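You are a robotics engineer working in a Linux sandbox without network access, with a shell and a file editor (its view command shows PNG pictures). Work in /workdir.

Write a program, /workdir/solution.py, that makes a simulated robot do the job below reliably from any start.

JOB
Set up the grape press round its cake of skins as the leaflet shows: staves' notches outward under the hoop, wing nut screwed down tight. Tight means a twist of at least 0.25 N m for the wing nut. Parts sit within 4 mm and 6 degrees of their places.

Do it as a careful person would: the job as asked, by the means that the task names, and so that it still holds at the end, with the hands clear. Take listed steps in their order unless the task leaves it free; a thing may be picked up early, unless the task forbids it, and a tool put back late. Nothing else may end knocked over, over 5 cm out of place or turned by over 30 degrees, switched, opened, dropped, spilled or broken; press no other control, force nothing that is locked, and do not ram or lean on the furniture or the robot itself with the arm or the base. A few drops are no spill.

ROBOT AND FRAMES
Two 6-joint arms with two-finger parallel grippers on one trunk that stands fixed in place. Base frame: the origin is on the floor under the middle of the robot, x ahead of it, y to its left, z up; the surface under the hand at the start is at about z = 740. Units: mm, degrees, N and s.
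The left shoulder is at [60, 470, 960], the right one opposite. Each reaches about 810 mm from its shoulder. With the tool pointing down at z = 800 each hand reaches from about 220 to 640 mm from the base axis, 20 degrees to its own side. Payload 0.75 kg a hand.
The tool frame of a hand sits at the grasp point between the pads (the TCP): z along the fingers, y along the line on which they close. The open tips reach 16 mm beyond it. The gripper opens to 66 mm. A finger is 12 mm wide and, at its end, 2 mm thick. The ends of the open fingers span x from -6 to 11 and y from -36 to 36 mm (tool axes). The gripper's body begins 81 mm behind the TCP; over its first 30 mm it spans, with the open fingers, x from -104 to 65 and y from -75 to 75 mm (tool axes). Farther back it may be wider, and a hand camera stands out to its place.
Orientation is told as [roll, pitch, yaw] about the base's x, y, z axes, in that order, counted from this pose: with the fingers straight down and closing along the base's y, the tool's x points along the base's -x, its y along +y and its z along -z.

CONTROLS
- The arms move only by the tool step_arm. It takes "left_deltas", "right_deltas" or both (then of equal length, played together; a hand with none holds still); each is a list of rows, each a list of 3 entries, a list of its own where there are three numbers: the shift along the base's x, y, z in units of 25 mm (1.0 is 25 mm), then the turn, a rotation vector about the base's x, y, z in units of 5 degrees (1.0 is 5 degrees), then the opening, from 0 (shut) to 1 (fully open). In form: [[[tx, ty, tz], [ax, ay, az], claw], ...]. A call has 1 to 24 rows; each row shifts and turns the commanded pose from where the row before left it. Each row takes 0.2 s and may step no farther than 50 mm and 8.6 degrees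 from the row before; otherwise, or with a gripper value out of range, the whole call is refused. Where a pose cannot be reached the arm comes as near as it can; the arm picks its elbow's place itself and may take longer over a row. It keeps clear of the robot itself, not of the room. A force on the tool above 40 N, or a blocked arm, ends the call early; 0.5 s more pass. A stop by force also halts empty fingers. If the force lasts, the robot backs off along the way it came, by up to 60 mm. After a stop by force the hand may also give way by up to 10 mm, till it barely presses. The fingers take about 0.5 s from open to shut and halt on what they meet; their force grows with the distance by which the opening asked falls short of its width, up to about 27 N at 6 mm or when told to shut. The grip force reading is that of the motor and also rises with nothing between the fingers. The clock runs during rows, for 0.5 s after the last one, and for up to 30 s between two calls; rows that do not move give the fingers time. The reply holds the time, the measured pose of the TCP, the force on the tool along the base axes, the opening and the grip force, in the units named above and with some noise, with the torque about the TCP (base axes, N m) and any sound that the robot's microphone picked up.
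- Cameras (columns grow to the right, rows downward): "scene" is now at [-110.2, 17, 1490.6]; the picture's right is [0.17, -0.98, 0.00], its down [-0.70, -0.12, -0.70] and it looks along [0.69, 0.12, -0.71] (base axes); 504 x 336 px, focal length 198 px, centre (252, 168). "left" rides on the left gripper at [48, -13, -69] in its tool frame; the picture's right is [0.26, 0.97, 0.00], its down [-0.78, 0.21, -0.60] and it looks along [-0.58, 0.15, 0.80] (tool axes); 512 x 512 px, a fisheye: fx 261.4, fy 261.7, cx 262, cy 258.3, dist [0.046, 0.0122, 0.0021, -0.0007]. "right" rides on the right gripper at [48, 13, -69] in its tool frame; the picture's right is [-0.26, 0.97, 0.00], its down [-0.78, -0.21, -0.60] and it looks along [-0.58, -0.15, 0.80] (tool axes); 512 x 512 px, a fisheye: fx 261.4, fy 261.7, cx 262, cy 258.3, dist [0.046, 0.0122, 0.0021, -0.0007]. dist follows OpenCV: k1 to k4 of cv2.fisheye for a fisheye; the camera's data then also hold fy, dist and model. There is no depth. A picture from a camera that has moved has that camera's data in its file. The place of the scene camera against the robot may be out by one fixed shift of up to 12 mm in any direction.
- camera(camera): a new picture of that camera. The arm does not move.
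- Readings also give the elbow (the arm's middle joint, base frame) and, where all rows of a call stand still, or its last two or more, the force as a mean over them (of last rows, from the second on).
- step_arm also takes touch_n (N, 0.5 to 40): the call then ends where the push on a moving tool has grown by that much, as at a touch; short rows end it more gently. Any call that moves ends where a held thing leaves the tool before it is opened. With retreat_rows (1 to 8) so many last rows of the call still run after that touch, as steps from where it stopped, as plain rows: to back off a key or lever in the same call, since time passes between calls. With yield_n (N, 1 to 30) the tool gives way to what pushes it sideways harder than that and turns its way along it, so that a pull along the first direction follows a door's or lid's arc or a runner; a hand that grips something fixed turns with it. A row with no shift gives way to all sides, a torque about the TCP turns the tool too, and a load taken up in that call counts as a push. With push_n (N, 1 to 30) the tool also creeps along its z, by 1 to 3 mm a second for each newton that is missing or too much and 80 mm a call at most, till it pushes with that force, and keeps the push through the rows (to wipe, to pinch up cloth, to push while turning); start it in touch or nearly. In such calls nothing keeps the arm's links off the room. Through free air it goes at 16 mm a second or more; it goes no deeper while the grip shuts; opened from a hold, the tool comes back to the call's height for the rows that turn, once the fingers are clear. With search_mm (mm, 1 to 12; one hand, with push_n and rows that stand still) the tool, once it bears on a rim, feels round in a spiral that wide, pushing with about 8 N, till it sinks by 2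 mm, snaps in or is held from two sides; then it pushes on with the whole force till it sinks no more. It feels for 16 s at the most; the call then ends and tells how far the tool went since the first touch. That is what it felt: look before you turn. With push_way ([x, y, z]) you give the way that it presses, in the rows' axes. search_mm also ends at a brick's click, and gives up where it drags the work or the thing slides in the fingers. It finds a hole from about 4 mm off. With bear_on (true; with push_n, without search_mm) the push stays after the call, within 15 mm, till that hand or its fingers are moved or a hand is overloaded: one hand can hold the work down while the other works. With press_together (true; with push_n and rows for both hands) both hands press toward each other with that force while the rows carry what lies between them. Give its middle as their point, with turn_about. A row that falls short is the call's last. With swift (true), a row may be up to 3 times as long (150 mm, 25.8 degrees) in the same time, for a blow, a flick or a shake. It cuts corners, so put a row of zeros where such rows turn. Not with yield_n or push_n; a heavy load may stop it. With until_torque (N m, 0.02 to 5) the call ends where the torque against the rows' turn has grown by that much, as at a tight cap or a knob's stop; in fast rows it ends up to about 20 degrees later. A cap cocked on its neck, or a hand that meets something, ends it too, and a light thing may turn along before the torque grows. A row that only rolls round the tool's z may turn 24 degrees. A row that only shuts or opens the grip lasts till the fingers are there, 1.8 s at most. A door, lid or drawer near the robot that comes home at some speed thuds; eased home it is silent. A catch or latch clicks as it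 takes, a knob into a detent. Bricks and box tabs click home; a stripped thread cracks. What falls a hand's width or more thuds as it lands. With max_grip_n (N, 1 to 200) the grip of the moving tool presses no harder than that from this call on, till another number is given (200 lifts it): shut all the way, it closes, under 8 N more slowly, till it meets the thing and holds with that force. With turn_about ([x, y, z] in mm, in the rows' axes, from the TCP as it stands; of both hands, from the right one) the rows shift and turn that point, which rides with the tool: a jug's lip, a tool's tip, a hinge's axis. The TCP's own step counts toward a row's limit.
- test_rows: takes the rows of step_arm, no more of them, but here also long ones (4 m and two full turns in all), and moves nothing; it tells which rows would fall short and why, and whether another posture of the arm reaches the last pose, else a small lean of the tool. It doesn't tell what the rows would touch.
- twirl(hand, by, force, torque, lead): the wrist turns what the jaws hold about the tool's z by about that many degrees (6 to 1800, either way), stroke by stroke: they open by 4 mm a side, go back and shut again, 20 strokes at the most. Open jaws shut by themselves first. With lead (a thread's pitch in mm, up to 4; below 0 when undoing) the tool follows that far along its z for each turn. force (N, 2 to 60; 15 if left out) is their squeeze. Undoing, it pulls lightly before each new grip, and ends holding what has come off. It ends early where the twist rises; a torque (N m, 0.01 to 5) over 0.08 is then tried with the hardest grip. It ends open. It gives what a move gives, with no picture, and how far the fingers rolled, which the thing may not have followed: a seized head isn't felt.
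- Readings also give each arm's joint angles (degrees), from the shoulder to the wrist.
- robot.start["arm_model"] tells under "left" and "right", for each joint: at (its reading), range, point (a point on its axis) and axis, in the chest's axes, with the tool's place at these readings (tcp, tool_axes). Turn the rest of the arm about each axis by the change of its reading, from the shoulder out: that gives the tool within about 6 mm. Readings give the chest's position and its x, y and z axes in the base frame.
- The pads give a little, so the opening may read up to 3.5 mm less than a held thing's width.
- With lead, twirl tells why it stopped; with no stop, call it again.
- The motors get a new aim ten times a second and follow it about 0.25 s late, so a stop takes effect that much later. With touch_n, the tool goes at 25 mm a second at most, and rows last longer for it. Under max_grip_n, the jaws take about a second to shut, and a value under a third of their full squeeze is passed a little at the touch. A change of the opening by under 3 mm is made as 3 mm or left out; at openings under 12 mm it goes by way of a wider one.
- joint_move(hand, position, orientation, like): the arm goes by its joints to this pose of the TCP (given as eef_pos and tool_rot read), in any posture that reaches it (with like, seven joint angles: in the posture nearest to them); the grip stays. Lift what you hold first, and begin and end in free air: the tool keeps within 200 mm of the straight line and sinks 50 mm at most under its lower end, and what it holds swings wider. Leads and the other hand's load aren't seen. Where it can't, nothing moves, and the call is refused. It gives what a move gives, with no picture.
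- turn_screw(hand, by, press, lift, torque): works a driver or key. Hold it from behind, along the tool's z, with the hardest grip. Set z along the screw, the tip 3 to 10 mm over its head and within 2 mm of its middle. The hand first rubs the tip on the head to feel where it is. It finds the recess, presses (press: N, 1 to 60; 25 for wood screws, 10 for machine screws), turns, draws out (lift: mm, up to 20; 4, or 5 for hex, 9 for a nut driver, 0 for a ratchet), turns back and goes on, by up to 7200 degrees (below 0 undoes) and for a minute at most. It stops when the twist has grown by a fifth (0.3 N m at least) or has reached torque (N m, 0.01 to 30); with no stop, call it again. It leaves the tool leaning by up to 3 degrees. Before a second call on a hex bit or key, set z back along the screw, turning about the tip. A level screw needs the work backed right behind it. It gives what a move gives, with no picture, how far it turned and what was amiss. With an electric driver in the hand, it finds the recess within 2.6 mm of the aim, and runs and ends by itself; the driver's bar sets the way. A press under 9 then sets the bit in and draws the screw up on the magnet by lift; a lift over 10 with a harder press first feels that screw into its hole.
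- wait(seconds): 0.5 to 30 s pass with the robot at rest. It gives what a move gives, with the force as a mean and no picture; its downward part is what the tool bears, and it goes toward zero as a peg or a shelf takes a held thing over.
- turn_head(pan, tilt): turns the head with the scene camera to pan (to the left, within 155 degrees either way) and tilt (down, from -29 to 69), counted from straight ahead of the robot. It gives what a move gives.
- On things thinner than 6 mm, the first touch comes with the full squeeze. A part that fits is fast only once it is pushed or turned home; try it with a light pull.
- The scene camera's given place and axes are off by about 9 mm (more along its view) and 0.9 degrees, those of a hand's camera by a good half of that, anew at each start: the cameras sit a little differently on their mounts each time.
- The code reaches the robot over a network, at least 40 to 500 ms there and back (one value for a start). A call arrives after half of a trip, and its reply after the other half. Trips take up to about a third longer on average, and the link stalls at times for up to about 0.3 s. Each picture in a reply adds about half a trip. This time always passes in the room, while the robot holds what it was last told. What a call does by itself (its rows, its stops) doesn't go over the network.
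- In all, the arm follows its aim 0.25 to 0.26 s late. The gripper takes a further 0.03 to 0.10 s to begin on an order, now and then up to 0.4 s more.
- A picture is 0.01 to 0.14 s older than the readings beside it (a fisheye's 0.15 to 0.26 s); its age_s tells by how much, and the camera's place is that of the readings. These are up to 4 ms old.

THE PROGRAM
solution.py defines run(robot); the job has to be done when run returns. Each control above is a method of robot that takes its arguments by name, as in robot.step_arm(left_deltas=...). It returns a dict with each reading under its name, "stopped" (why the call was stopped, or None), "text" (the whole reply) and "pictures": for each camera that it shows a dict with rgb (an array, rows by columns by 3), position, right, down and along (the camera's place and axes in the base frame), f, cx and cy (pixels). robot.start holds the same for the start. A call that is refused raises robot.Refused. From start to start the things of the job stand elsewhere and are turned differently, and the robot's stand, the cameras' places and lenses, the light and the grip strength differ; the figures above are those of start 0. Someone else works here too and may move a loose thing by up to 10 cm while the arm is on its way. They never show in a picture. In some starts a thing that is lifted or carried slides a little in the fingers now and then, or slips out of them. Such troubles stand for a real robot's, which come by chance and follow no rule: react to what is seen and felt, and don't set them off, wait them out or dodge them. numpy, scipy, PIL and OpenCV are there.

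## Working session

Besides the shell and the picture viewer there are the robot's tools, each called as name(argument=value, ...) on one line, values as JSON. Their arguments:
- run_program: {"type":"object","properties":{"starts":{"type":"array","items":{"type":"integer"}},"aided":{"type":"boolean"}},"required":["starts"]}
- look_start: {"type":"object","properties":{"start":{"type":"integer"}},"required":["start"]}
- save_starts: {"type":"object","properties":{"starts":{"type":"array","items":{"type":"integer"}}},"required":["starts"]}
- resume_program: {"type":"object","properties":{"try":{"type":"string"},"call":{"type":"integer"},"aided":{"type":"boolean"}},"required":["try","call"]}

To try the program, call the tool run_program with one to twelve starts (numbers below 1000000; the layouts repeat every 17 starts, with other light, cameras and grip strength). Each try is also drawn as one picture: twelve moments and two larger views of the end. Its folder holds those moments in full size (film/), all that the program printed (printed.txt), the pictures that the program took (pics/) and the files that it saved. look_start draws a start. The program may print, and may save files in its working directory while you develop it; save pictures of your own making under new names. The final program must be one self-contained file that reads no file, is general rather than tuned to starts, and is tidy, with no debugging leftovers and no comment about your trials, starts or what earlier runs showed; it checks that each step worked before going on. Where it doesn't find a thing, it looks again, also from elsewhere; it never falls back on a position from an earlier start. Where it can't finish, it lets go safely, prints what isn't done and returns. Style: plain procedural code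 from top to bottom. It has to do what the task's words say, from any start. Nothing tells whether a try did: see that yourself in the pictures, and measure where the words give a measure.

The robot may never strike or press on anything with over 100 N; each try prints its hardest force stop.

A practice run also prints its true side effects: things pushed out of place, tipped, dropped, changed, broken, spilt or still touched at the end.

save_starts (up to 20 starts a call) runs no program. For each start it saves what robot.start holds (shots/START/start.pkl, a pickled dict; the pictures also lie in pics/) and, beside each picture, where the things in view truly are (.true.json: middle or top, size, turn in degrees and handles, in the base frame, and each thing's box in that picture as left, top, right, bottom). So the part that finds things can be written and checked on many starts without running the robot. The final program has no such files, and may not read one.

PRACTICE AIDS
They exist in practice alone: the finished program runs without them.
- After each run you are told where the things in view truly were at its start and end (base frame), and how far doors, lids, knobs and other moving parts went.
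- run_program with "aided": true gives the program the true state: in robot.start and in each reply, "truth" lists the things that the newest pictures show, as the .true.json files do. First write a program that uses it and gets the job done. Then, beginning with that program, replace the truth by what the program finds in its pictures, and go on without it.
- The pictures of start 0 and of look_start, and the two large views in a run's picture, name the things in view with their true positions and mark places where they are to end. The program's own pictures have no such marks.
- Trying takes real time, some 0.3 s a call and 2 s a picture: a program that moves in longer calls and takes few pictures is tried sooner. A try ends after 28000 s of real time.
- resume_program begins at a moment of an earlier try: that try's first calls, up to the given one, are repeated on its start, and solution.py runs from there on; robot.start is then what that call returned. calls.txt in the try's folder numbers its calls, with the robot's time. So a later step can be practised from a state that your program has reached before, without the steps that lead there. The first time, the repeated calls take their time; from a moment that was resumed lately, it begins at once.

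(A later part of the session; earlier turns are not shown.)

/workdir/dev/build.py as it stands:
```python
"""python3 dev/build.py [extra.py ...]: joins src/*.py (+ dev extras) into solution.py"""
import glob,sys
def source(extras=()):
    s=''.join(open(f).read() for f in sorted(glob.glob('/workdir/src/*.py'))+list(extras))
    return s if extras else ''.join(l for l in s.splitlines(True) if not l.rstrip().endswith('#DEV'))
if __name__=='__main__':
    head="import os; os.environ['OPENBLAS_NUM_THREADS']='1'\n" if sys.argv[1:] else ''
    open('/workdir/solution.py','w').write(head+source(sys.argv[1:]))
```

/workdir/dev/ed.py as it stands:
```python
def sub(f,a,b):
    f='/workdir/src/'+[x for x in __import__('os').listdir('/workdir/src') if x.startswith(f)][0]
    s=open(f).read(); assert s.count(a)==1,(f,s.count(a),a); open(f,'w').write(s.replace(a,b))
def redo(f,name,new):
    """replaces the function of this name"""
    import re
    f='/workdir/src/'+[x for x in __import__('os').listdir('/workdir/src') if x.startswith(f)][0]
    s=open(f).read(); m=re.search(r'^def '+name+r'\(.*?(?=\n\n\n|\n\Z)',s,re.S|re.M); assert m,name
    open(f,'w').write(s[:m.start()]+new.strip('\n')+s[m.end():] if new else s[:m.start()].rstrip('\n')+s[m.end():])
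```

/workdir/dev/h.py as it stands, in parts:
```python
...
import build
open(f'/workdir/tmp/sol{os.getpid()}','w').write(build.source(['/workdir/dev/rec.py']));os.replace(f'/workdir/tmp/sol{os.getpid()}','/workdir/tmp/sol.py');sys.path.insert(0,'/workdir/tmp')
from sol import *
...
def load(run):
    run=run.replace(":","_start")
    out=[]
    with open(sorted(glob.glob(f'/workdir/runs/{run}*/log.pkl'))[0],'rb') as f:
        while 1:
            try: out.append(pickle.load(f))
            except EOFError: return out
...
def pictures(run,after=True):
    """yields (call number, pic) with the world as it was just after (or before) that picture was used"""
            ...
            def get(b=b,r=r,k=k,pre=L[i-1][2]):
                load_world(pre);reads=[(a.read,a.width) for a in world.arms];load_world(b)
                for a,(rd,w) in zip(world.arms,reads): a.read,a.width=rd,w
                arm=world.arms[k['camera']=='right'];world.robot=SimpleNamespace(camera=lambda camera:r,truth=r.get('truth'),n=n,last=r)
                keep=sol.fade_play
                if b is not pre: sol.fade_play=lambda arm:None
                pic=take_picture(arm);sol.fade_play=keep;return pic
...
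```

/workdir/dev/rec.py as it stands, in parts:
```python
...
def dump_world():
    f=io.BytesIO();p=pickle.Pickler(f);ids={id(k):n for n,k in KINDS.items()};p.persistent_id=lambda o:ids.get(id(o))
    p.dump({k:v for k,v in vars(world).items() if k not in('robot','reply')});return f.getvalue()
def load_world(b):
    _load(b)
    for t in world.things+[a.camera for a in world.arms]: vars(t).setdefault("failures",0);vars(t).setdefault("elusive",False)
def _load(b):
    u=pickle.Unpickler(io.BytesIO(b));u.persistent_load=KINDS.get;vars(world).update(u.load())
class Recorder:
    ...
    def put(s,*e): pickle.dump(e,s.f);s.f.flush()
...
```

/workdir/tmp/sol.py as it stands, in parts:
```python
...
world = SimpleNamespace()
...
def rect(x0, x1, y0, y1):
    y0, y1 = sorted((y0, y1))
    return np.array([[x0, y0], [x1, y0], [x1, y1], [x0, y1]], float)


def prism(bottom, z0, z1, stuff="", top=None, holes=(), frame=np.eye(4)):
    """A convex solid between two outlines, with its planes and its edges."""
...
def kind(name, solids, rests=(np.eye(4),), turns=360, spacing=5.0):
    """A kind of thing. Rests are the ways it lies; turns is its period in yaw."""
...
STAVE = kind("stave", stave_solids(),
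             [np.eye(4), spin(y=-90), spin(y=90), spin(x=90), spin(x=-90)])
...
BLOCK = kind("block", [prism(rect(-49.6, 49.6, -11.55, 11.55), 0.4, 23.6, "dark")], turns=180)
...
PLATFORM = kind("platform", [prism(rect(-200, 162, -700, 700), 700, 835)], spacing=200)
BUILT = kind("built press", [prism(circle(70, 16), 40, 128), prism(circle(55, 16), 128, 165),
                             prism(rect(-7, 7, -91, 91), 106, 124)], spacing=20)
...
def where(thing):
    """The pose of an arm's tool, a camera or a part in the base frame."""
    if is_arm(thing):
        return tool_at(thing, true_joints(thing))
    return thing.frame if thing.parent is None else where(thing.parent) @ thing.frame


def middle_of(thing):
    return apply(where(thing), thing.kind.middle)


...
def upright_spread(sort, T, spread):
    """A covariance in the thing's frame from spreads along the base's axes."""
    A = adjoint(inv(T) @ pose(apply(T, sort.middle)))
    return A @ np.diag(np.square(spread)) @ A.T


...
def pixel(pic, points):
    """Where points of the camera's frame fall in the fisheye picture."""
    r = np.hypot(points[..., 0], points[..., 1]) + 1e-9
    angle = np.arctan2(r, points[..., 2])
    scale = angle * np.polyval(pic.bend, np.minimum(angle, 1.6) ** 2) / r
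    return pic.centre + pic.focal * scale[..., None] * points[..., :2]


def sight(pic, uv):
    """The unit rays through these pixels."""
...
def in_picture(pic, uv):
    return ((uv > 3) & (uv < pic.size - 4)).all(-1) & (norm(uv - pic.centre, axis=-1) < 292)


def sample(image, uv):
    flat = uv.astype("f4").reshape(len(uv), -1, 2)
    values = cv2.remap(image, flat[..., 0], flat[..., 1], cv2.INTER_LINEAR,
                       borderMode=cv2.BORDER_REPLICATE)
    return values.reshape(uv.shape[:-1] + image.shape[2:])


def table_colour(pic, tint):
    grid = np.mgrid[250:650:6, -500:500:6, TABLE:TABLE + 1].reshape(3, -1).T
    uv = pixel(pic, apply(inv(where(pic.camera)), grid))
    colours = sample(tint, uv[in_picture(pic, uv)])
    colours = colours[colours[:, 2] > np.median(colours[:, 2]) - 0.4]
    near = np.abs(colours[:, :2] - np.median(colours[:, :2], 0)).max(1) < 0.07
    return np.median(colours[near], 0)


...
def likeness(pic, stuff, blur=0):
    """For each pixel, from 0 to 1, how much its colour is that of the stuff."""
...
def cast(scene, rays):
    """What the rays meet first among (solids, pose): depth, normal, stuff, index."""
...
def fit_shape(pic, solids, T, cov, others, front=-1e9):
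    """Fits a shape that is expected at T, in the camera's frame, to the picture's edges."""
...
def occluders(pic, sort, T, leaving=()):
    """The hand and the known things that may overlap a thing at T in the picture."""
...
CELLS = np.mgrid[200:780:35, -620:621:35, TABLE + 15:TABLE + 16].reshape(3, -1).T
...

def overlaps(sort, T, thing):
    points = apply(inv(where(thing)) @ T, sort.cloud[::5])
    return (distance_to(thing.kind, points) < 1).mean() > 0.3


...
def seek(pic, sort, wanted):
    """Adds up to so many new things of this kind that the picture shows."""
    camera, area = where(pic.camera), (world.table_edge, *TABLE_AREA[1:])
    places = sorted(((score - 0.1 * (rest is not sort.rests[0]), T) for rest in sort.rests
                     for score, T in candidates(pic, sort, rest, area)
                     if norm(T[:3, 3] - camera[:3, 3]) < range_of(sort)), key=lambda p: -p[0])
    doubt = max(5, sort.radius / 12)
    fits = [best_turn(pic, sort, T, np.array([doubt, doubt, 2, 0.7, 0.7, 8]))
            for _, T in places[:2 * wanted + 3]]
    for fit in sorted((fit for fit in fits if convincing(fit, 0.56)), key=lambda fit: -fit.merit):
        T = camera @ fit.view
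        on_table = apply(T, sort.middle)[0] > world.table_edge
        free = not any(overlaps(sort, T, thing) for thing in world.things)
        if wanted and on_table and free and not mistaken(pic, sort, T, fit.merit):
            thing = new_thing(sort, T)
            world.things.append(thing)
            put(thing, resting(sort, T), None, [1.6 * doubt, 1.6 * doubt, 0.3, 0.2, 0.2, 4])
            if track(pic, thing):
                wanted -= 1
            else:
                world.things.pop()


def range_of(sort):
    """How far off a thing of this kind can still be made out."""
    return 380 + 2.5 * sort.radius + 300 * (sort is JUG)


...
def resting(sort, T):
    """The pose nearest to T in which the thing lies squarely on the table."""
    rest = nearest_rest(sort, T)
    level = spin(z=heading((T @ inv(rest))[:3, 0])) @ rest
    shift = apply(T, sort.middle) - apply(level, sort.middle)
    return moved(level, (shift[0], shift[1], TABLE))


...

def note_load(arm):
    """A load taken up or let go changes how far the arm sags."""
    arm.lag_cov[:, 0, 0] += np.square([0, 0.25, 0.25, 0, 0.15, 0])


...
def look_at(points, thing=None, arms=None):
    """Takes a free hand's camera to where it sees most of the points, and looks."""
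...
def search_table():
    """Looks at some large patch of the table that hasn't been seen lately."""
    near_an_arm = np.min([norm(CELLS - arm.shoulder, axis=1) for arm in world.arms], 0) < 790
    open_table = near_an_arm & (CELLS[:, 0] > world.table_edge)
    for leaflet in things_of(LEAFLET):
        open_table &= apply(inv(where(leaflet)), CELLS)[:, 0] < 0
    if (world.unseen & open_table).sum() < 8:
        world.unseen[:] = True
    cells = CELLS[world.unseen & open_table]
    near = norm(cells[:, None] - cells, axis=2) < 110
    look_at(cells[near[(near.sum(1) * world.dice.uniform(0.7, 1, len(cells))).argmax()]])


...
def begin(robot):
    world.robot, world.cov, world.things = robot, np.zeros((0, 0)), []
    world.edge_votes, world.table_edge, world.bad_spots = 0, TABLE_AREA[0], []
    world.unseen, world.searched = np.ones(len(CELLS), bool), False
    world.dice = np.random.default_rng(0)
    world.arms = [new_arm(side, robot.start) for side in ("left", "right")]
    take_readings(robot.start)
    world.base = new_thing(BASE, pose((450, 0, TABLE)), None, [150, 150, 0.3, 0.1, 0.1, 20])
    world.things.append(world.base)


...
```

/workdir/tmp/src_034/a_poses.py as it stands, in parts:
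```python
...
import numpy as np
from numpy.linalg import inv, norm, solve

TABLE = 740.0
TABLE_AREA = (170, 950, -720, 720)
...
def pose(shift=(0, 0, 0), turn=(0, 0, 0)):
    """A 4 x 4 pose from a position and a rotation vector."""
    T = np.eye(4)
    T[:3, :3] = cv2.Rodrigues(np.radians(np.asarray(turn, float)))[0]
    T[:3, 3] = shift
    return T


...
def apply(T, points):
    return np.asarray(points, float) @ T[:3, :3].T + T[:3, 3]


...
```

View /workdir/tmp/a.png

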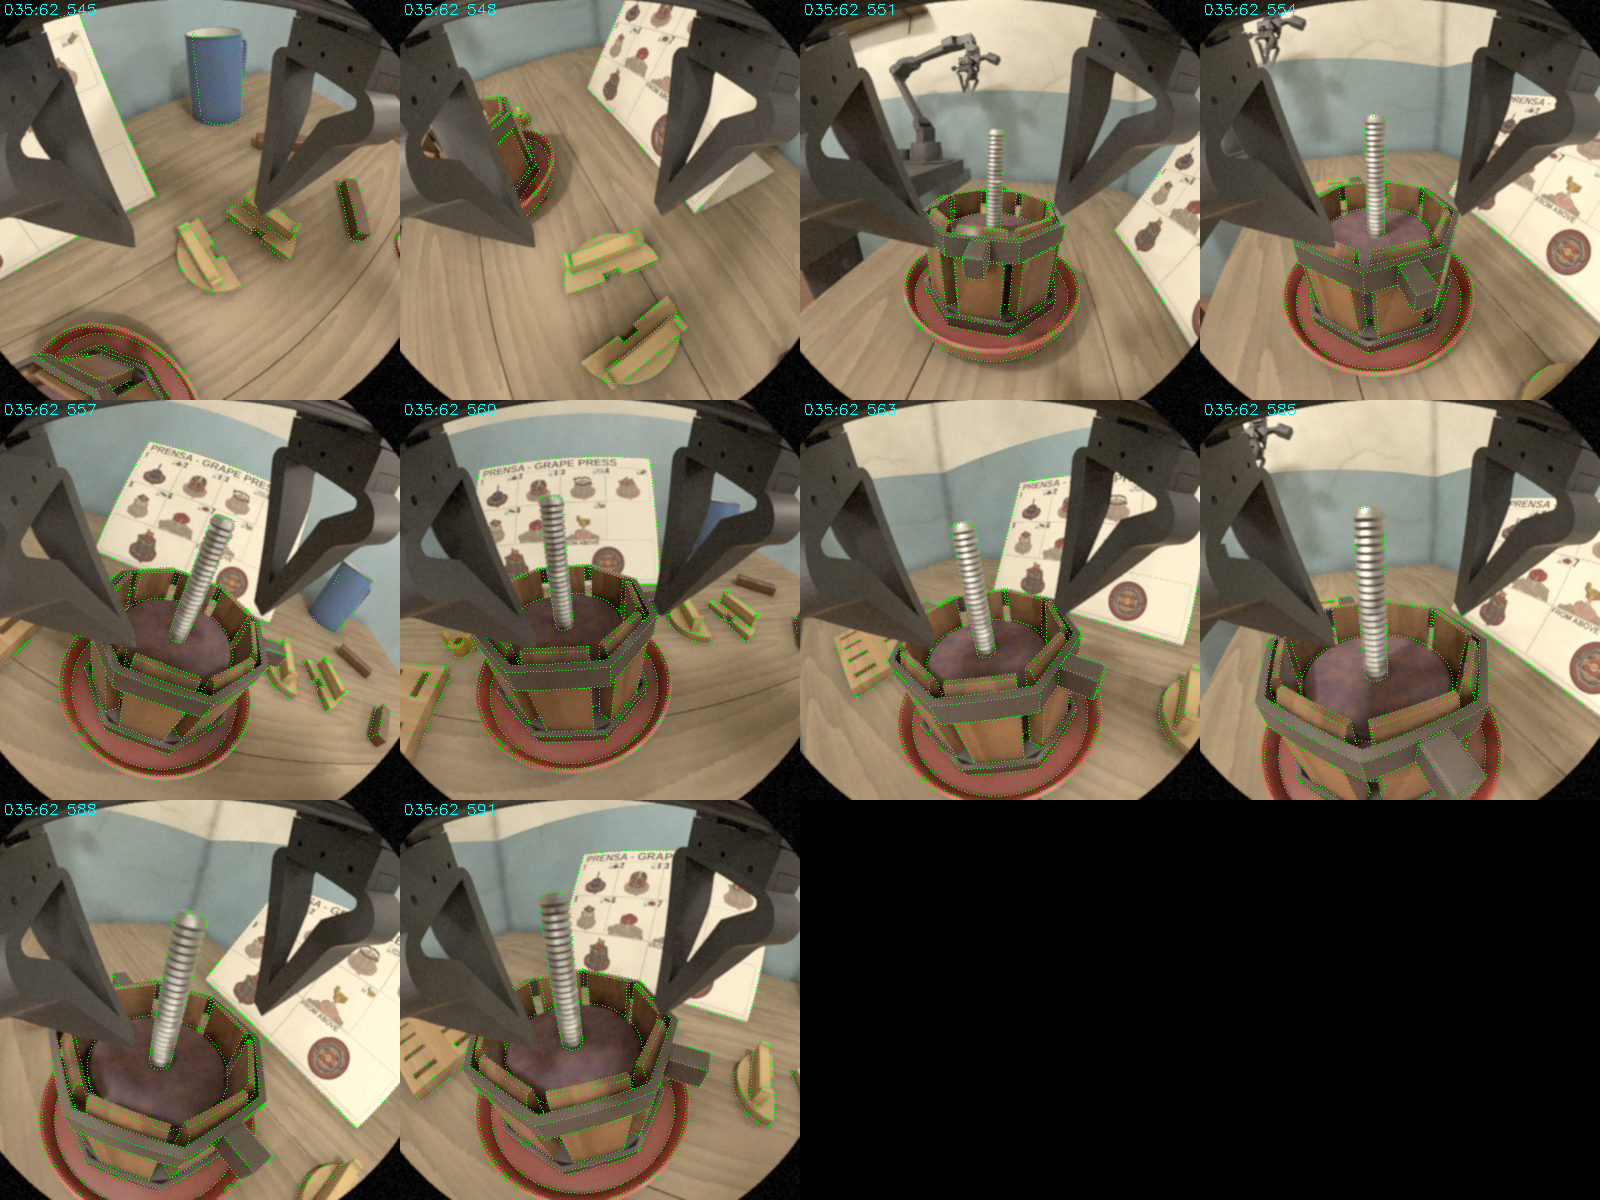

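```bash
cd /workdir/dev; cat > e38.py <<'E'
from ed import *
sub('h','''    if (world.unseen & open_table).sum() < 8:
        world.unseen[:] = True
    cells = CELLS[world.unseen & open_table]
    near = norm(cells[:, None] - cells, axis=2) < 110
    look_at(cells[near[(near.sum(1) * world.dice.uniform(0.7, 1, len(cells))).argmax()]])
''','''    open_table &= norm((CELLS - middle_of(world.base))[:, :2], axis=1) > 110
    if (world.unseen & open_table).sum() < 8:
        world.unseen[:] = True
    left = np.flatnonzero(world.unseen & open_table)
    near = norm(CELLS[left, None] - CELLS[left], axis=2) < 110
    patch = left[near[(near.sum(1) * world.dice.uniform(0.7, 1, len(left))).argmax()]]
    look_at(CELLS[patch])
    world.unseen[patch] &= world.unseen[patch].mean() < 0.8
''')
E
python3 e38.py; cd ..; grep -E "LOST|SLID" runs/03[2-6]_*/out.txt | cut -d/ -f2- | tr '\n' ';'; echo; cat > tmp/t8.py <<'E'
import sys; sys.path.insert(0,'/workdir/dev')
from h import *
import os
for d in sorted(glob.glob('/workdir/runs/03[2-4]_*')):
    run=os.path.basename(d)
    try: L=load(run+'/..' if 0 else run)
    except Exception as e: print(run,e);continue
    n=0;held={'left':None,'right':None};pw={'left':66,'right':66};ev=[]
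    for name,k,r in L:
        if name=='world': n=k['n'];continue
        if name!='step_arm': continue
        s='right' if 'right_deltas' in k else 'left';w=r[s+'_grip_width'];o=k[s+'_deltas'][-1][2]
        if o==0 and w>2.5 and abs(w-pw[s])<.5 and held[s] is None: held[s]=(n,np.array(r[s+'_eef_pos']),w)
        elif o>0: held[s]=None
        elif held[s] is not None and w<1.2:
            ev.append((n+1,n-held[s][0],held[s][2],(np.array(r[s+'_eef_pos'])-held[s][1]).round(),r['stopped'],len(k[s+'_deltas'])));held[s]=None
        pw[s]=w
    if ev: print(run,*ev)
E
python3 tmp/t8.py | cut -c1-420
```

```text
032_start20/out.txt:[262 592s]   LOST;033_start34/out.txt:[354 718s]   LOST;033_start34/out.txt:[690 1367s]   LOST;033_start38/out.txt:[143 389s]   LOST;033_start38/out.txt:[167 452s]   LOST;033_start38/out.txt:[254 657s]   LOST;033_start39/out.txt:[423 768s]   SLID;033_start40/out.txt:[613 1216s]   LOST;033_start44/out.txt:[131 320s]   LOST;033_start44/out.txt:[596 1445s]   LOST;034_start62/out.txt:[632 1219s]   LOST;034_start62/out.txt:[740 1384s]   LOST;035_start62/out.txt:[540 1049s]   LOST;
032_start20 (262, 3, 37.0, array([ -86., -174.,  240.]), 'stopped in row 11 (left hand): the held thing left the tool; the commanded pose is now the measured one', 21)
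033_start34 (354, 1, 4.2, array([ 2.,  0., 43.]), 'stopped in row 6 (right hand): the held thing left the tool; the commanded pose is now the measured one', 7) (690, 1, 22.9, array([ 2.,  2., 50.]), 'stopped in row 7 (right hand): the held thing left the tool; the commanded pose is now the measured one', 7)
033_start38 (143, 1, 6.0, array([ 0.,  0., 38.]), 'stopped in row 6 (left hand): the held thing left the tool; the commanded pose is now the measured one', 7) (167, 4, 6.0, array([ -95., -475.,   89.]), 'stopped in row 11 (left hand): the held thing left the tool; the commanded pose is now the measured one', 16) (254, 1, 6.0, array([ 1., -0., 43.]), 'stopped in row 7 (left hand): the held thing left the tool; the com
033_start40 (613, 1, 5.9, array([-2.,  0., 42.]), 'stopped in row 6 (right hand): the held thing left the tool; the commanded pose is now the measured one', 7)
033_start44 (596, 1, 36.8, array([-0., -1., 44.]), 'stopped in row 7 (left hand): the held thing left the tool; the commanded pose is now the measured one', 7)
034_start62 (632, 1, 13.0, array([ 1.,  1., 45.]), 'stopped in row 7 (right hand): the held thing left the tool; the commanded pose is now the measured one', 7) (740, 3, 22.9, array([ 29., 172., 190.]), 'stopped in row 14 (right hand): the held thing left the tool; the commanded pose is now the measured one', 24)
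```

```bash
cd /workdir/dev; sed -n 20,73p ../src/a_poses.py; cat > e39.py <<'E'
from ed import *
sub('a','from numpy.linalg import inv, norm, solve\n','from numpy.linalg import inv, norm, solve\nfrom scipy.spatial.transform import Rotation\n')
sub('b','BUILT = kind(','TABLE_TOP = prism(rect(*TABLE_AREA), TABLE - 20, TABLE, "table")\nBUILT = kind(')
sub('d','def overlaps(sort','''def clues_in(pic, sort):
    """What a picture tells of a missing thing: the depth of the known scene, the likeness to its
    stuff where no known thing accounts for that, and places where its middle may be."""
    eye = where(pic.camera)
    uv = np.stack(np.meshgrid(*[np.arange(1.5, side, 4) for side in pic.size]), -1)
    rays = sight(pic, uv.reshape(-1, 2))
    scene = [(pic.hand, inv(pic.camera.frame)), ([TABLE_TOP], inv(eye))]
    scene += [(thing.kind.solids, inv(eye) @ where(thing)) for thing in world.things]
    depth, _, stuff, _ = cast(scene, rays)
    alike = np.isin(stuff, ["oak", "dark"] if sort in (STAVE, BLOCK) else [sort.stuff])
    alike = cv2.dilate(alike.reshape(uv.shape[:2]).astype("u1"), np.ones((2, 2))) > 0
    image = np.where(alike | ~in_picture(pic, uv), 0.2, sample(likeness(pic, sort.stuff, 1.5), uv))
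    odds = cv2.blur(image, (3, 3)).ravel() ** 4 * (depth > 110) * (depth < range_of(sort)) + 1e-12
    some = world.dice.choice(len(rays), 5000, p=odds / odds.sum())
    far = depth[some] - world.dice.uniform(0, 1, len(some)) ** 2 * sort.radius - 5
    return SimpleNamespace(pic=pic, to_camera=inv(eye), image=image, middles=apply(
        eye, rays[some] * far[:, None]), depth=depth.reshape(image.shape).astype("f4"))


def colour_at(clue, points):
    """The likeness that a picture shows at these points, or a neutral one where they are hidden."""
    local = apply(clue.to_camera, points).astype("f4")
    uv = (pixel(clue.pic, local) - 1.5) / 4
    return np.where(norm(local, axis=-1) < sample(clue.depth, uv) + 4, sample(clue.image, uv), 0.2)


def askew_fits(pic, sort):
    """Fits of a thing that may have fallen anywhere and anyhow, led by the last few pictures."""
    clues = world.clues[sort.name] = world.clues.get(sort.name, [])[-3:] + [clues_in(pic, sort)]
    body = sort.cloud[::len(sort.cloud) // 45] - sort.middle
    shells = np.vstack([body * (1 - 3 / np.ptp(body, 0)), body * (1 + 18 / np.ptp(body, 0))])
    weights = np.repeat([1, -0.8], len(body)) / len(body)

    def score(middles, turns):
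        points = middles[:, None] + shells @ turns.as_matrix().swapaxes(1, 2)
        return sum(colour_at(clue, points) for clue in clues) @ weights

    middles = clues[-1].middles
    turns = Rotation.from_quat(world.dice.normal(size=(len(middles), 4)))
    best = np.argsort(-score(middles, turns))[:30]
    for spread in (10, 7, 5, 3, 2):
        parents = np.repeat(best, 50)
        steps = world.dice.normal(0, spread, (len(parents), 6))
        steps[::50] = 0
        middles = middles[parents] + steps[:, :3]
        turns = Rotation.from_rotvec(np.radians(3 * steps[:, 3:])) * turns[parents]
        scores = score(middles, turns)
        best = scores.reshape(-1, 50).argmax(1) + np.arange(0, len(parents), 50)
    fits = []
    for index in best[np.argsort(-scores[best])[:8]]:
        T = pose(middles[index], np.degrees(turns[index].as_rotvec())) @ pose(-sort.middle)
        fits.append(fit_shape(pic, sort.solids, clues[-1].to_camera @ T,
                              upright_spread(sort, T, ASKEW), occluders(pic, sort, T)))
    return fits


def overlaps(sort''')
sub('d','''.reshape(3, -1).T


def unexplained''','''.reshape(3, -1).T
ASKEW = [4, 4, 4, 7, 7, 7]


def unexplained''')
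sub('d','''            for _, T in places[:2 * wanted + 3]]
''','''            for _, T in places[:2 * wanted + 3]]
    may_have_fallen = world.at_work and sort.grips
    fits += askew_fits(pic, sort) if may_have_fallen else []
''')
sub('d','''            put(thing, resting(sort, T), None, [1.6 * doubt, 1.6 * doubt, 0.3, 0.2, 0.2, 4])
''','''            if may_have_fallen:
                put(thing, T, None, ASKEW)
            else:
                put(thing, resting(sort, T), None, [1.6 * doubt, 1.6 * doubt, 0.3, 0.2, 0.2, 4])
''')
sub('z','    world.dice = np','    world.at_work, world.clues = False, {}\n    world.dice = np')
sub('i','''    note_load(arm)
    lift =''','''    world.at_work, world.clues = True, {}
    note_load(arm)
    lift =''')
E
python3 e39.py; python3 - <<'E'
s=open('/workdir/dev/rec.py').read()
s=s.replace("if k not in('robot','reply')","if k not in('robot','reply','clues')").replace("    _load(b)\n","    _load(b);vars(world).setdefault('at_work',True);vars(world).setdefault('clues',{})\n")
open('/workdir/dev/rec.py','w').write(s)
E
python3 ev.py 033:44 | cut -c1-160 | head -30; grep -n -E "LOST|NO PLAN|FAILED" ../runs/033_start44/out.txt | cut -c1-150
```

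```text
# ------------------------------------------------------------------ poses

def pose(shift=(0, 0, 0), turn=(0, 0, 0)):
    """A 4 x 4 pose from a position and a rotation vector."""
    T = np.eye(4)
    T[:3, :3] = cv2.Rodrigues(np.radians(np.asarray(turn, float)))[0]
    T[:3, 3] = shift
    return T


def spin(x=0.0, y=0.0, z=0.0):
    return pose(turn=(x, y, z))


def nudge(twist):
    return pose(twist[:3], twist[3:])


def gap(T):
    """The position and rotation vector of a pose: the inverse of nudge."""
    w = np.array([T[2, 1] - T[1, 2], T[0, 2] - T[2, 0], T[1, 0] - T[0, 1]]) / 2
    if norm(w) < 1e-3 and np.trace(T[:3, :3]) > 0:
        return np.r_[T[:3, 3], np.degrees(w)]
    return np.r_[T[:3, 3], np.degrees(cv2.Rodrigues(T[:3, :3])[0].ravel())]


def apply(T, points):
    return np.asarray(points, float) @ T[:3, :3].T + T[:3, 3]


def moved(T, shift):
    return pose(shift) @ T


def raised(T, height):
    return moved(T, height * UP)


def heading(v):
    return np.degrees(np.arctan2(v[1], v[0]))


def wrap(angle, period=360):
    return (angle + period / 2) % period - period / 2


def between(A, B, share):
    """The pose that lies this share of the straight way from A to B."""
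    return A @ nudge(share * gap(inv(A) @ B))


def pointing(place, azimuth, lean=0.0, roll=0.0):
    """A tool pose whose fingers lean from straight down toward the azimuth."""
    return pose(place, (0, 0, azimuth)) @ spin(y=-lean) @ spin(z=roll) @ spin(y=180)
033:44
  132:stave [525, 194, 791]>[500, 252, 746] t90 l225
  132:stave [514, 100, 835]>[549, 173, 763] t118 l163
  475:stave [296, 91, 749]>[297, 90, 746] t90 l22
  695:stave [299, -80, 851]>[276, 16, 746] t90 r157
  780:stave [276, 16, 746]>[276, 16, 746] t90 l104
  780:stave [300, 36, 823]>[320, 51, 791] t7 l70
  781:stave [320, 51, 791]>[321, 101, 746] t90 l162
  921:base [483, 46, 840]>[494, 48, 840] t0 r70
  921:stave [533, 11, 817]>[548, 19, 817] t0 r108
  921:stave [519, 95, 817]>[523, 102, 817] t0 r135
  921:stave [473, 105, 818]>[477, 107, 817] t0 r124
  921:stave [543, 56, 817]>[553, 65, 817] t0 r130
  921:stave [494, -14, 817]>[513, -8, 818] t4 r76
  921:stave [549, 173, 763]>[552, 183, 762] t116 r235
14:[131 320s]   LOST
54:[596 1445s]   LOST
85:[1158 3080s] stave NO PLAN []
86:[1222 3303s] stave NO PLAN []
87:[1284 3514s] stave NO PLAN []
88:[1284 3514s] FAILED stave
```

```bash
cd /workdir; ls; wc -l src/*; cat dev/e39.py
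```

```text
dev
pics
runs
shots
solution.py
src
start0
tmp
    74 src/a_poses.py
   170 src/b_shapes.py
   163 src/c_filter.py
   624 src/d_vision.py
   144 src/e_motion.py
   151 src/f_clear.py
   242 src/g_plan.py
   150 src/h_look.py
   268 src/i_handle.py
   280 src/j_fit.py
   106 src/k_nut.py
   107 src/z_run.py
  2479 total
from ed import *
sub('a','from numpy.linalg import inv, norm, solve\n','from numpy.linalg import inv, norm, solve\nfrom scipy.spatial.transform import Rotation\n')
sub('b','BUILT = kind(','TABLE_TOP = prism(rect(*TABLE_AREA), TABLE - 20, TABLE, "table")\nBUILT = kind(')
sub('d','def overlaps(sort','''def clues_in(pic, sort):
    """What a picture tells of a missing thing: the depth of the known scene, the likeness to its
    stuff where no known thing accounts for that, and places where its middle may be."""
    eye = where(pic.camera)
    uv = np.stack(np.meshgrid(*[np.arange(1.5, side, 4) for side in pic.size]), -1)
    rays = sight(pic, uv.reshape(-1, 2))
    scene = [(pic.hand, inv(pic.camera.frame)), ([TABLE_TOP], inv(eye))]
    scene += [(thing.kind.solids, inv(eye) @ where(thing)) for thing in world.things]
    depth, _, stuff, _ = cast(scene, rays)
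    alike = np.isin(stuff, ["oak", "dark"] if sort in (STAVE, BLOCK) else [sort.stuff])
    alike = cv2.dilate(alike.reshape(uv.shape[:2]).astype("u1"), np.ones((2, 2))) > 0
    image = np.where(alike | ~in_picture(pic, uv), 0.2, sample(likeness(pic, sort.stuff, 1.5), uv))
    odds = cv2.blur(image, (3, 3)).ravel() ** 4 * (depth > 110) * (depth < range_of(sort)) + 1e-12
    some = world.dice.choice(len(rays), 5000, p=odds / odds.sum())
    far = depth[some] - world.dice.uniform(0, 1, len(some)) ** 2 * sort.radius - 5
    return SimpleNamespace(pic=pic, to_camera=inv(eye), image=image, middles=apply(
        eye, rays[some] * far[:, None]), depth=depth.reshape(image.shape).astype("f4"))


def colour_at(clue, points):
    """The likeness that a picture shows at these points, or a neutral one where they are hidden."""
    local = apply(clue.to_camera, points).astype("f4")
    uv = (pixel(clue.pic, local) - 1.5) / 4
    return np.where(norm(local, axis=-1) < sample(clue.depth, uv) + 4, sample(clue.image, uv), 0.2)


def askew_fits(pic, sort):
    """Fits of a thing that may have fallen anywhere and anyhow, led by the last few pictures."""
    clues = world.clues[sort.name] = world.clues.get(sort.name, [])[-3:] + [clues_in(pic, sort)]
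    body = sort.cloud[::len(sort.cloud) // 45] - sort.middle
    shells = np.vstack([body * (1 - 3 / np.ptp(body, 0)), body * (1 + 18 / np.ptp(body, 0))])
    weights = np.repeat([1, -0.8], len(body)) / len(body)

    def score(middles, turns):
        points = middles[:, None] + shells @ turns.as_matrix().swapaxes(1, 2)
        return sum(colour_at(clue, points) for clue in clues) @ weights

    middles = clues[-1].middles
    turns = Rotation.from_quat(world.dice.normal(size=(len(middles), 4)))
    best = np.argsort(-score(middles, turns))[:30]
    for spread in (10, 7, 5, 3, 2):
        parents = np.repeat(best, 50)
        steps = world.dice.normal(0, spread, (len(parents), 6))
        steps[::50] = 0
        middles = middles[parents] + steps[:, :3]
        turns = Rotation.from_rotvec(np.radians(3 * steps[:, 3:])) * turns[parents]
        scores = score(middles, turns)
        best = scores.reshape(-1, 50).argmax(1) + np.arange(0, len(parents), 50)
    fits = []
    for index in best[np.argsort(-scores[best])[:8]]:
        T = pose(middles[index], np.degrees(turns[index].as_rotvec())) @ pose(-sort.middle)
        fits.append(fit_shape(pic, sort.solids, clues[-1].to_camera @ T,
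                              upright_spread(sort, T, ASKEW), occluders(pic, sort, T)))
    return fits


def overlaps(sort''')
sub('d','''.reshape(3, -1).T


def unexplained''','''.reshape(3, -1).T
ASKEW = [4, 4, 4, 7, 7, 7]


def unexplained''')
sub('d','''            for _, T in places[:2 * wanted + 3]]
''','''            for _, T in places[:2 * wanted + 3]]
    may_have_fallen = world.at_work and sort.grips
    fits += askew_fits(pic, sort) if may_have_fallen else []
''')
sub('d','''            put(thing, resting(sort, T), None, [1.6 * doubt, 1.6 * doubt, 0.3, 0.2, 0.2, 4])
''','''            if may_have_fallen:
                put(thing, T, None, ASKEW)
            else:
                put(thing, resting(sort, T), None, [1.6 * doubt, 1.6 * doubt, 0.3, 0.2, 0.2, 4])
''')
sub('z','    world.dice = np','    world.at_work, world.clues = False, {}\n    world.dice = np')
sub('i','''    note_load(arm)
    lift =''','''    world.at_work, world.clues = True, {}
    note_load(arm)
    lift =''')
```

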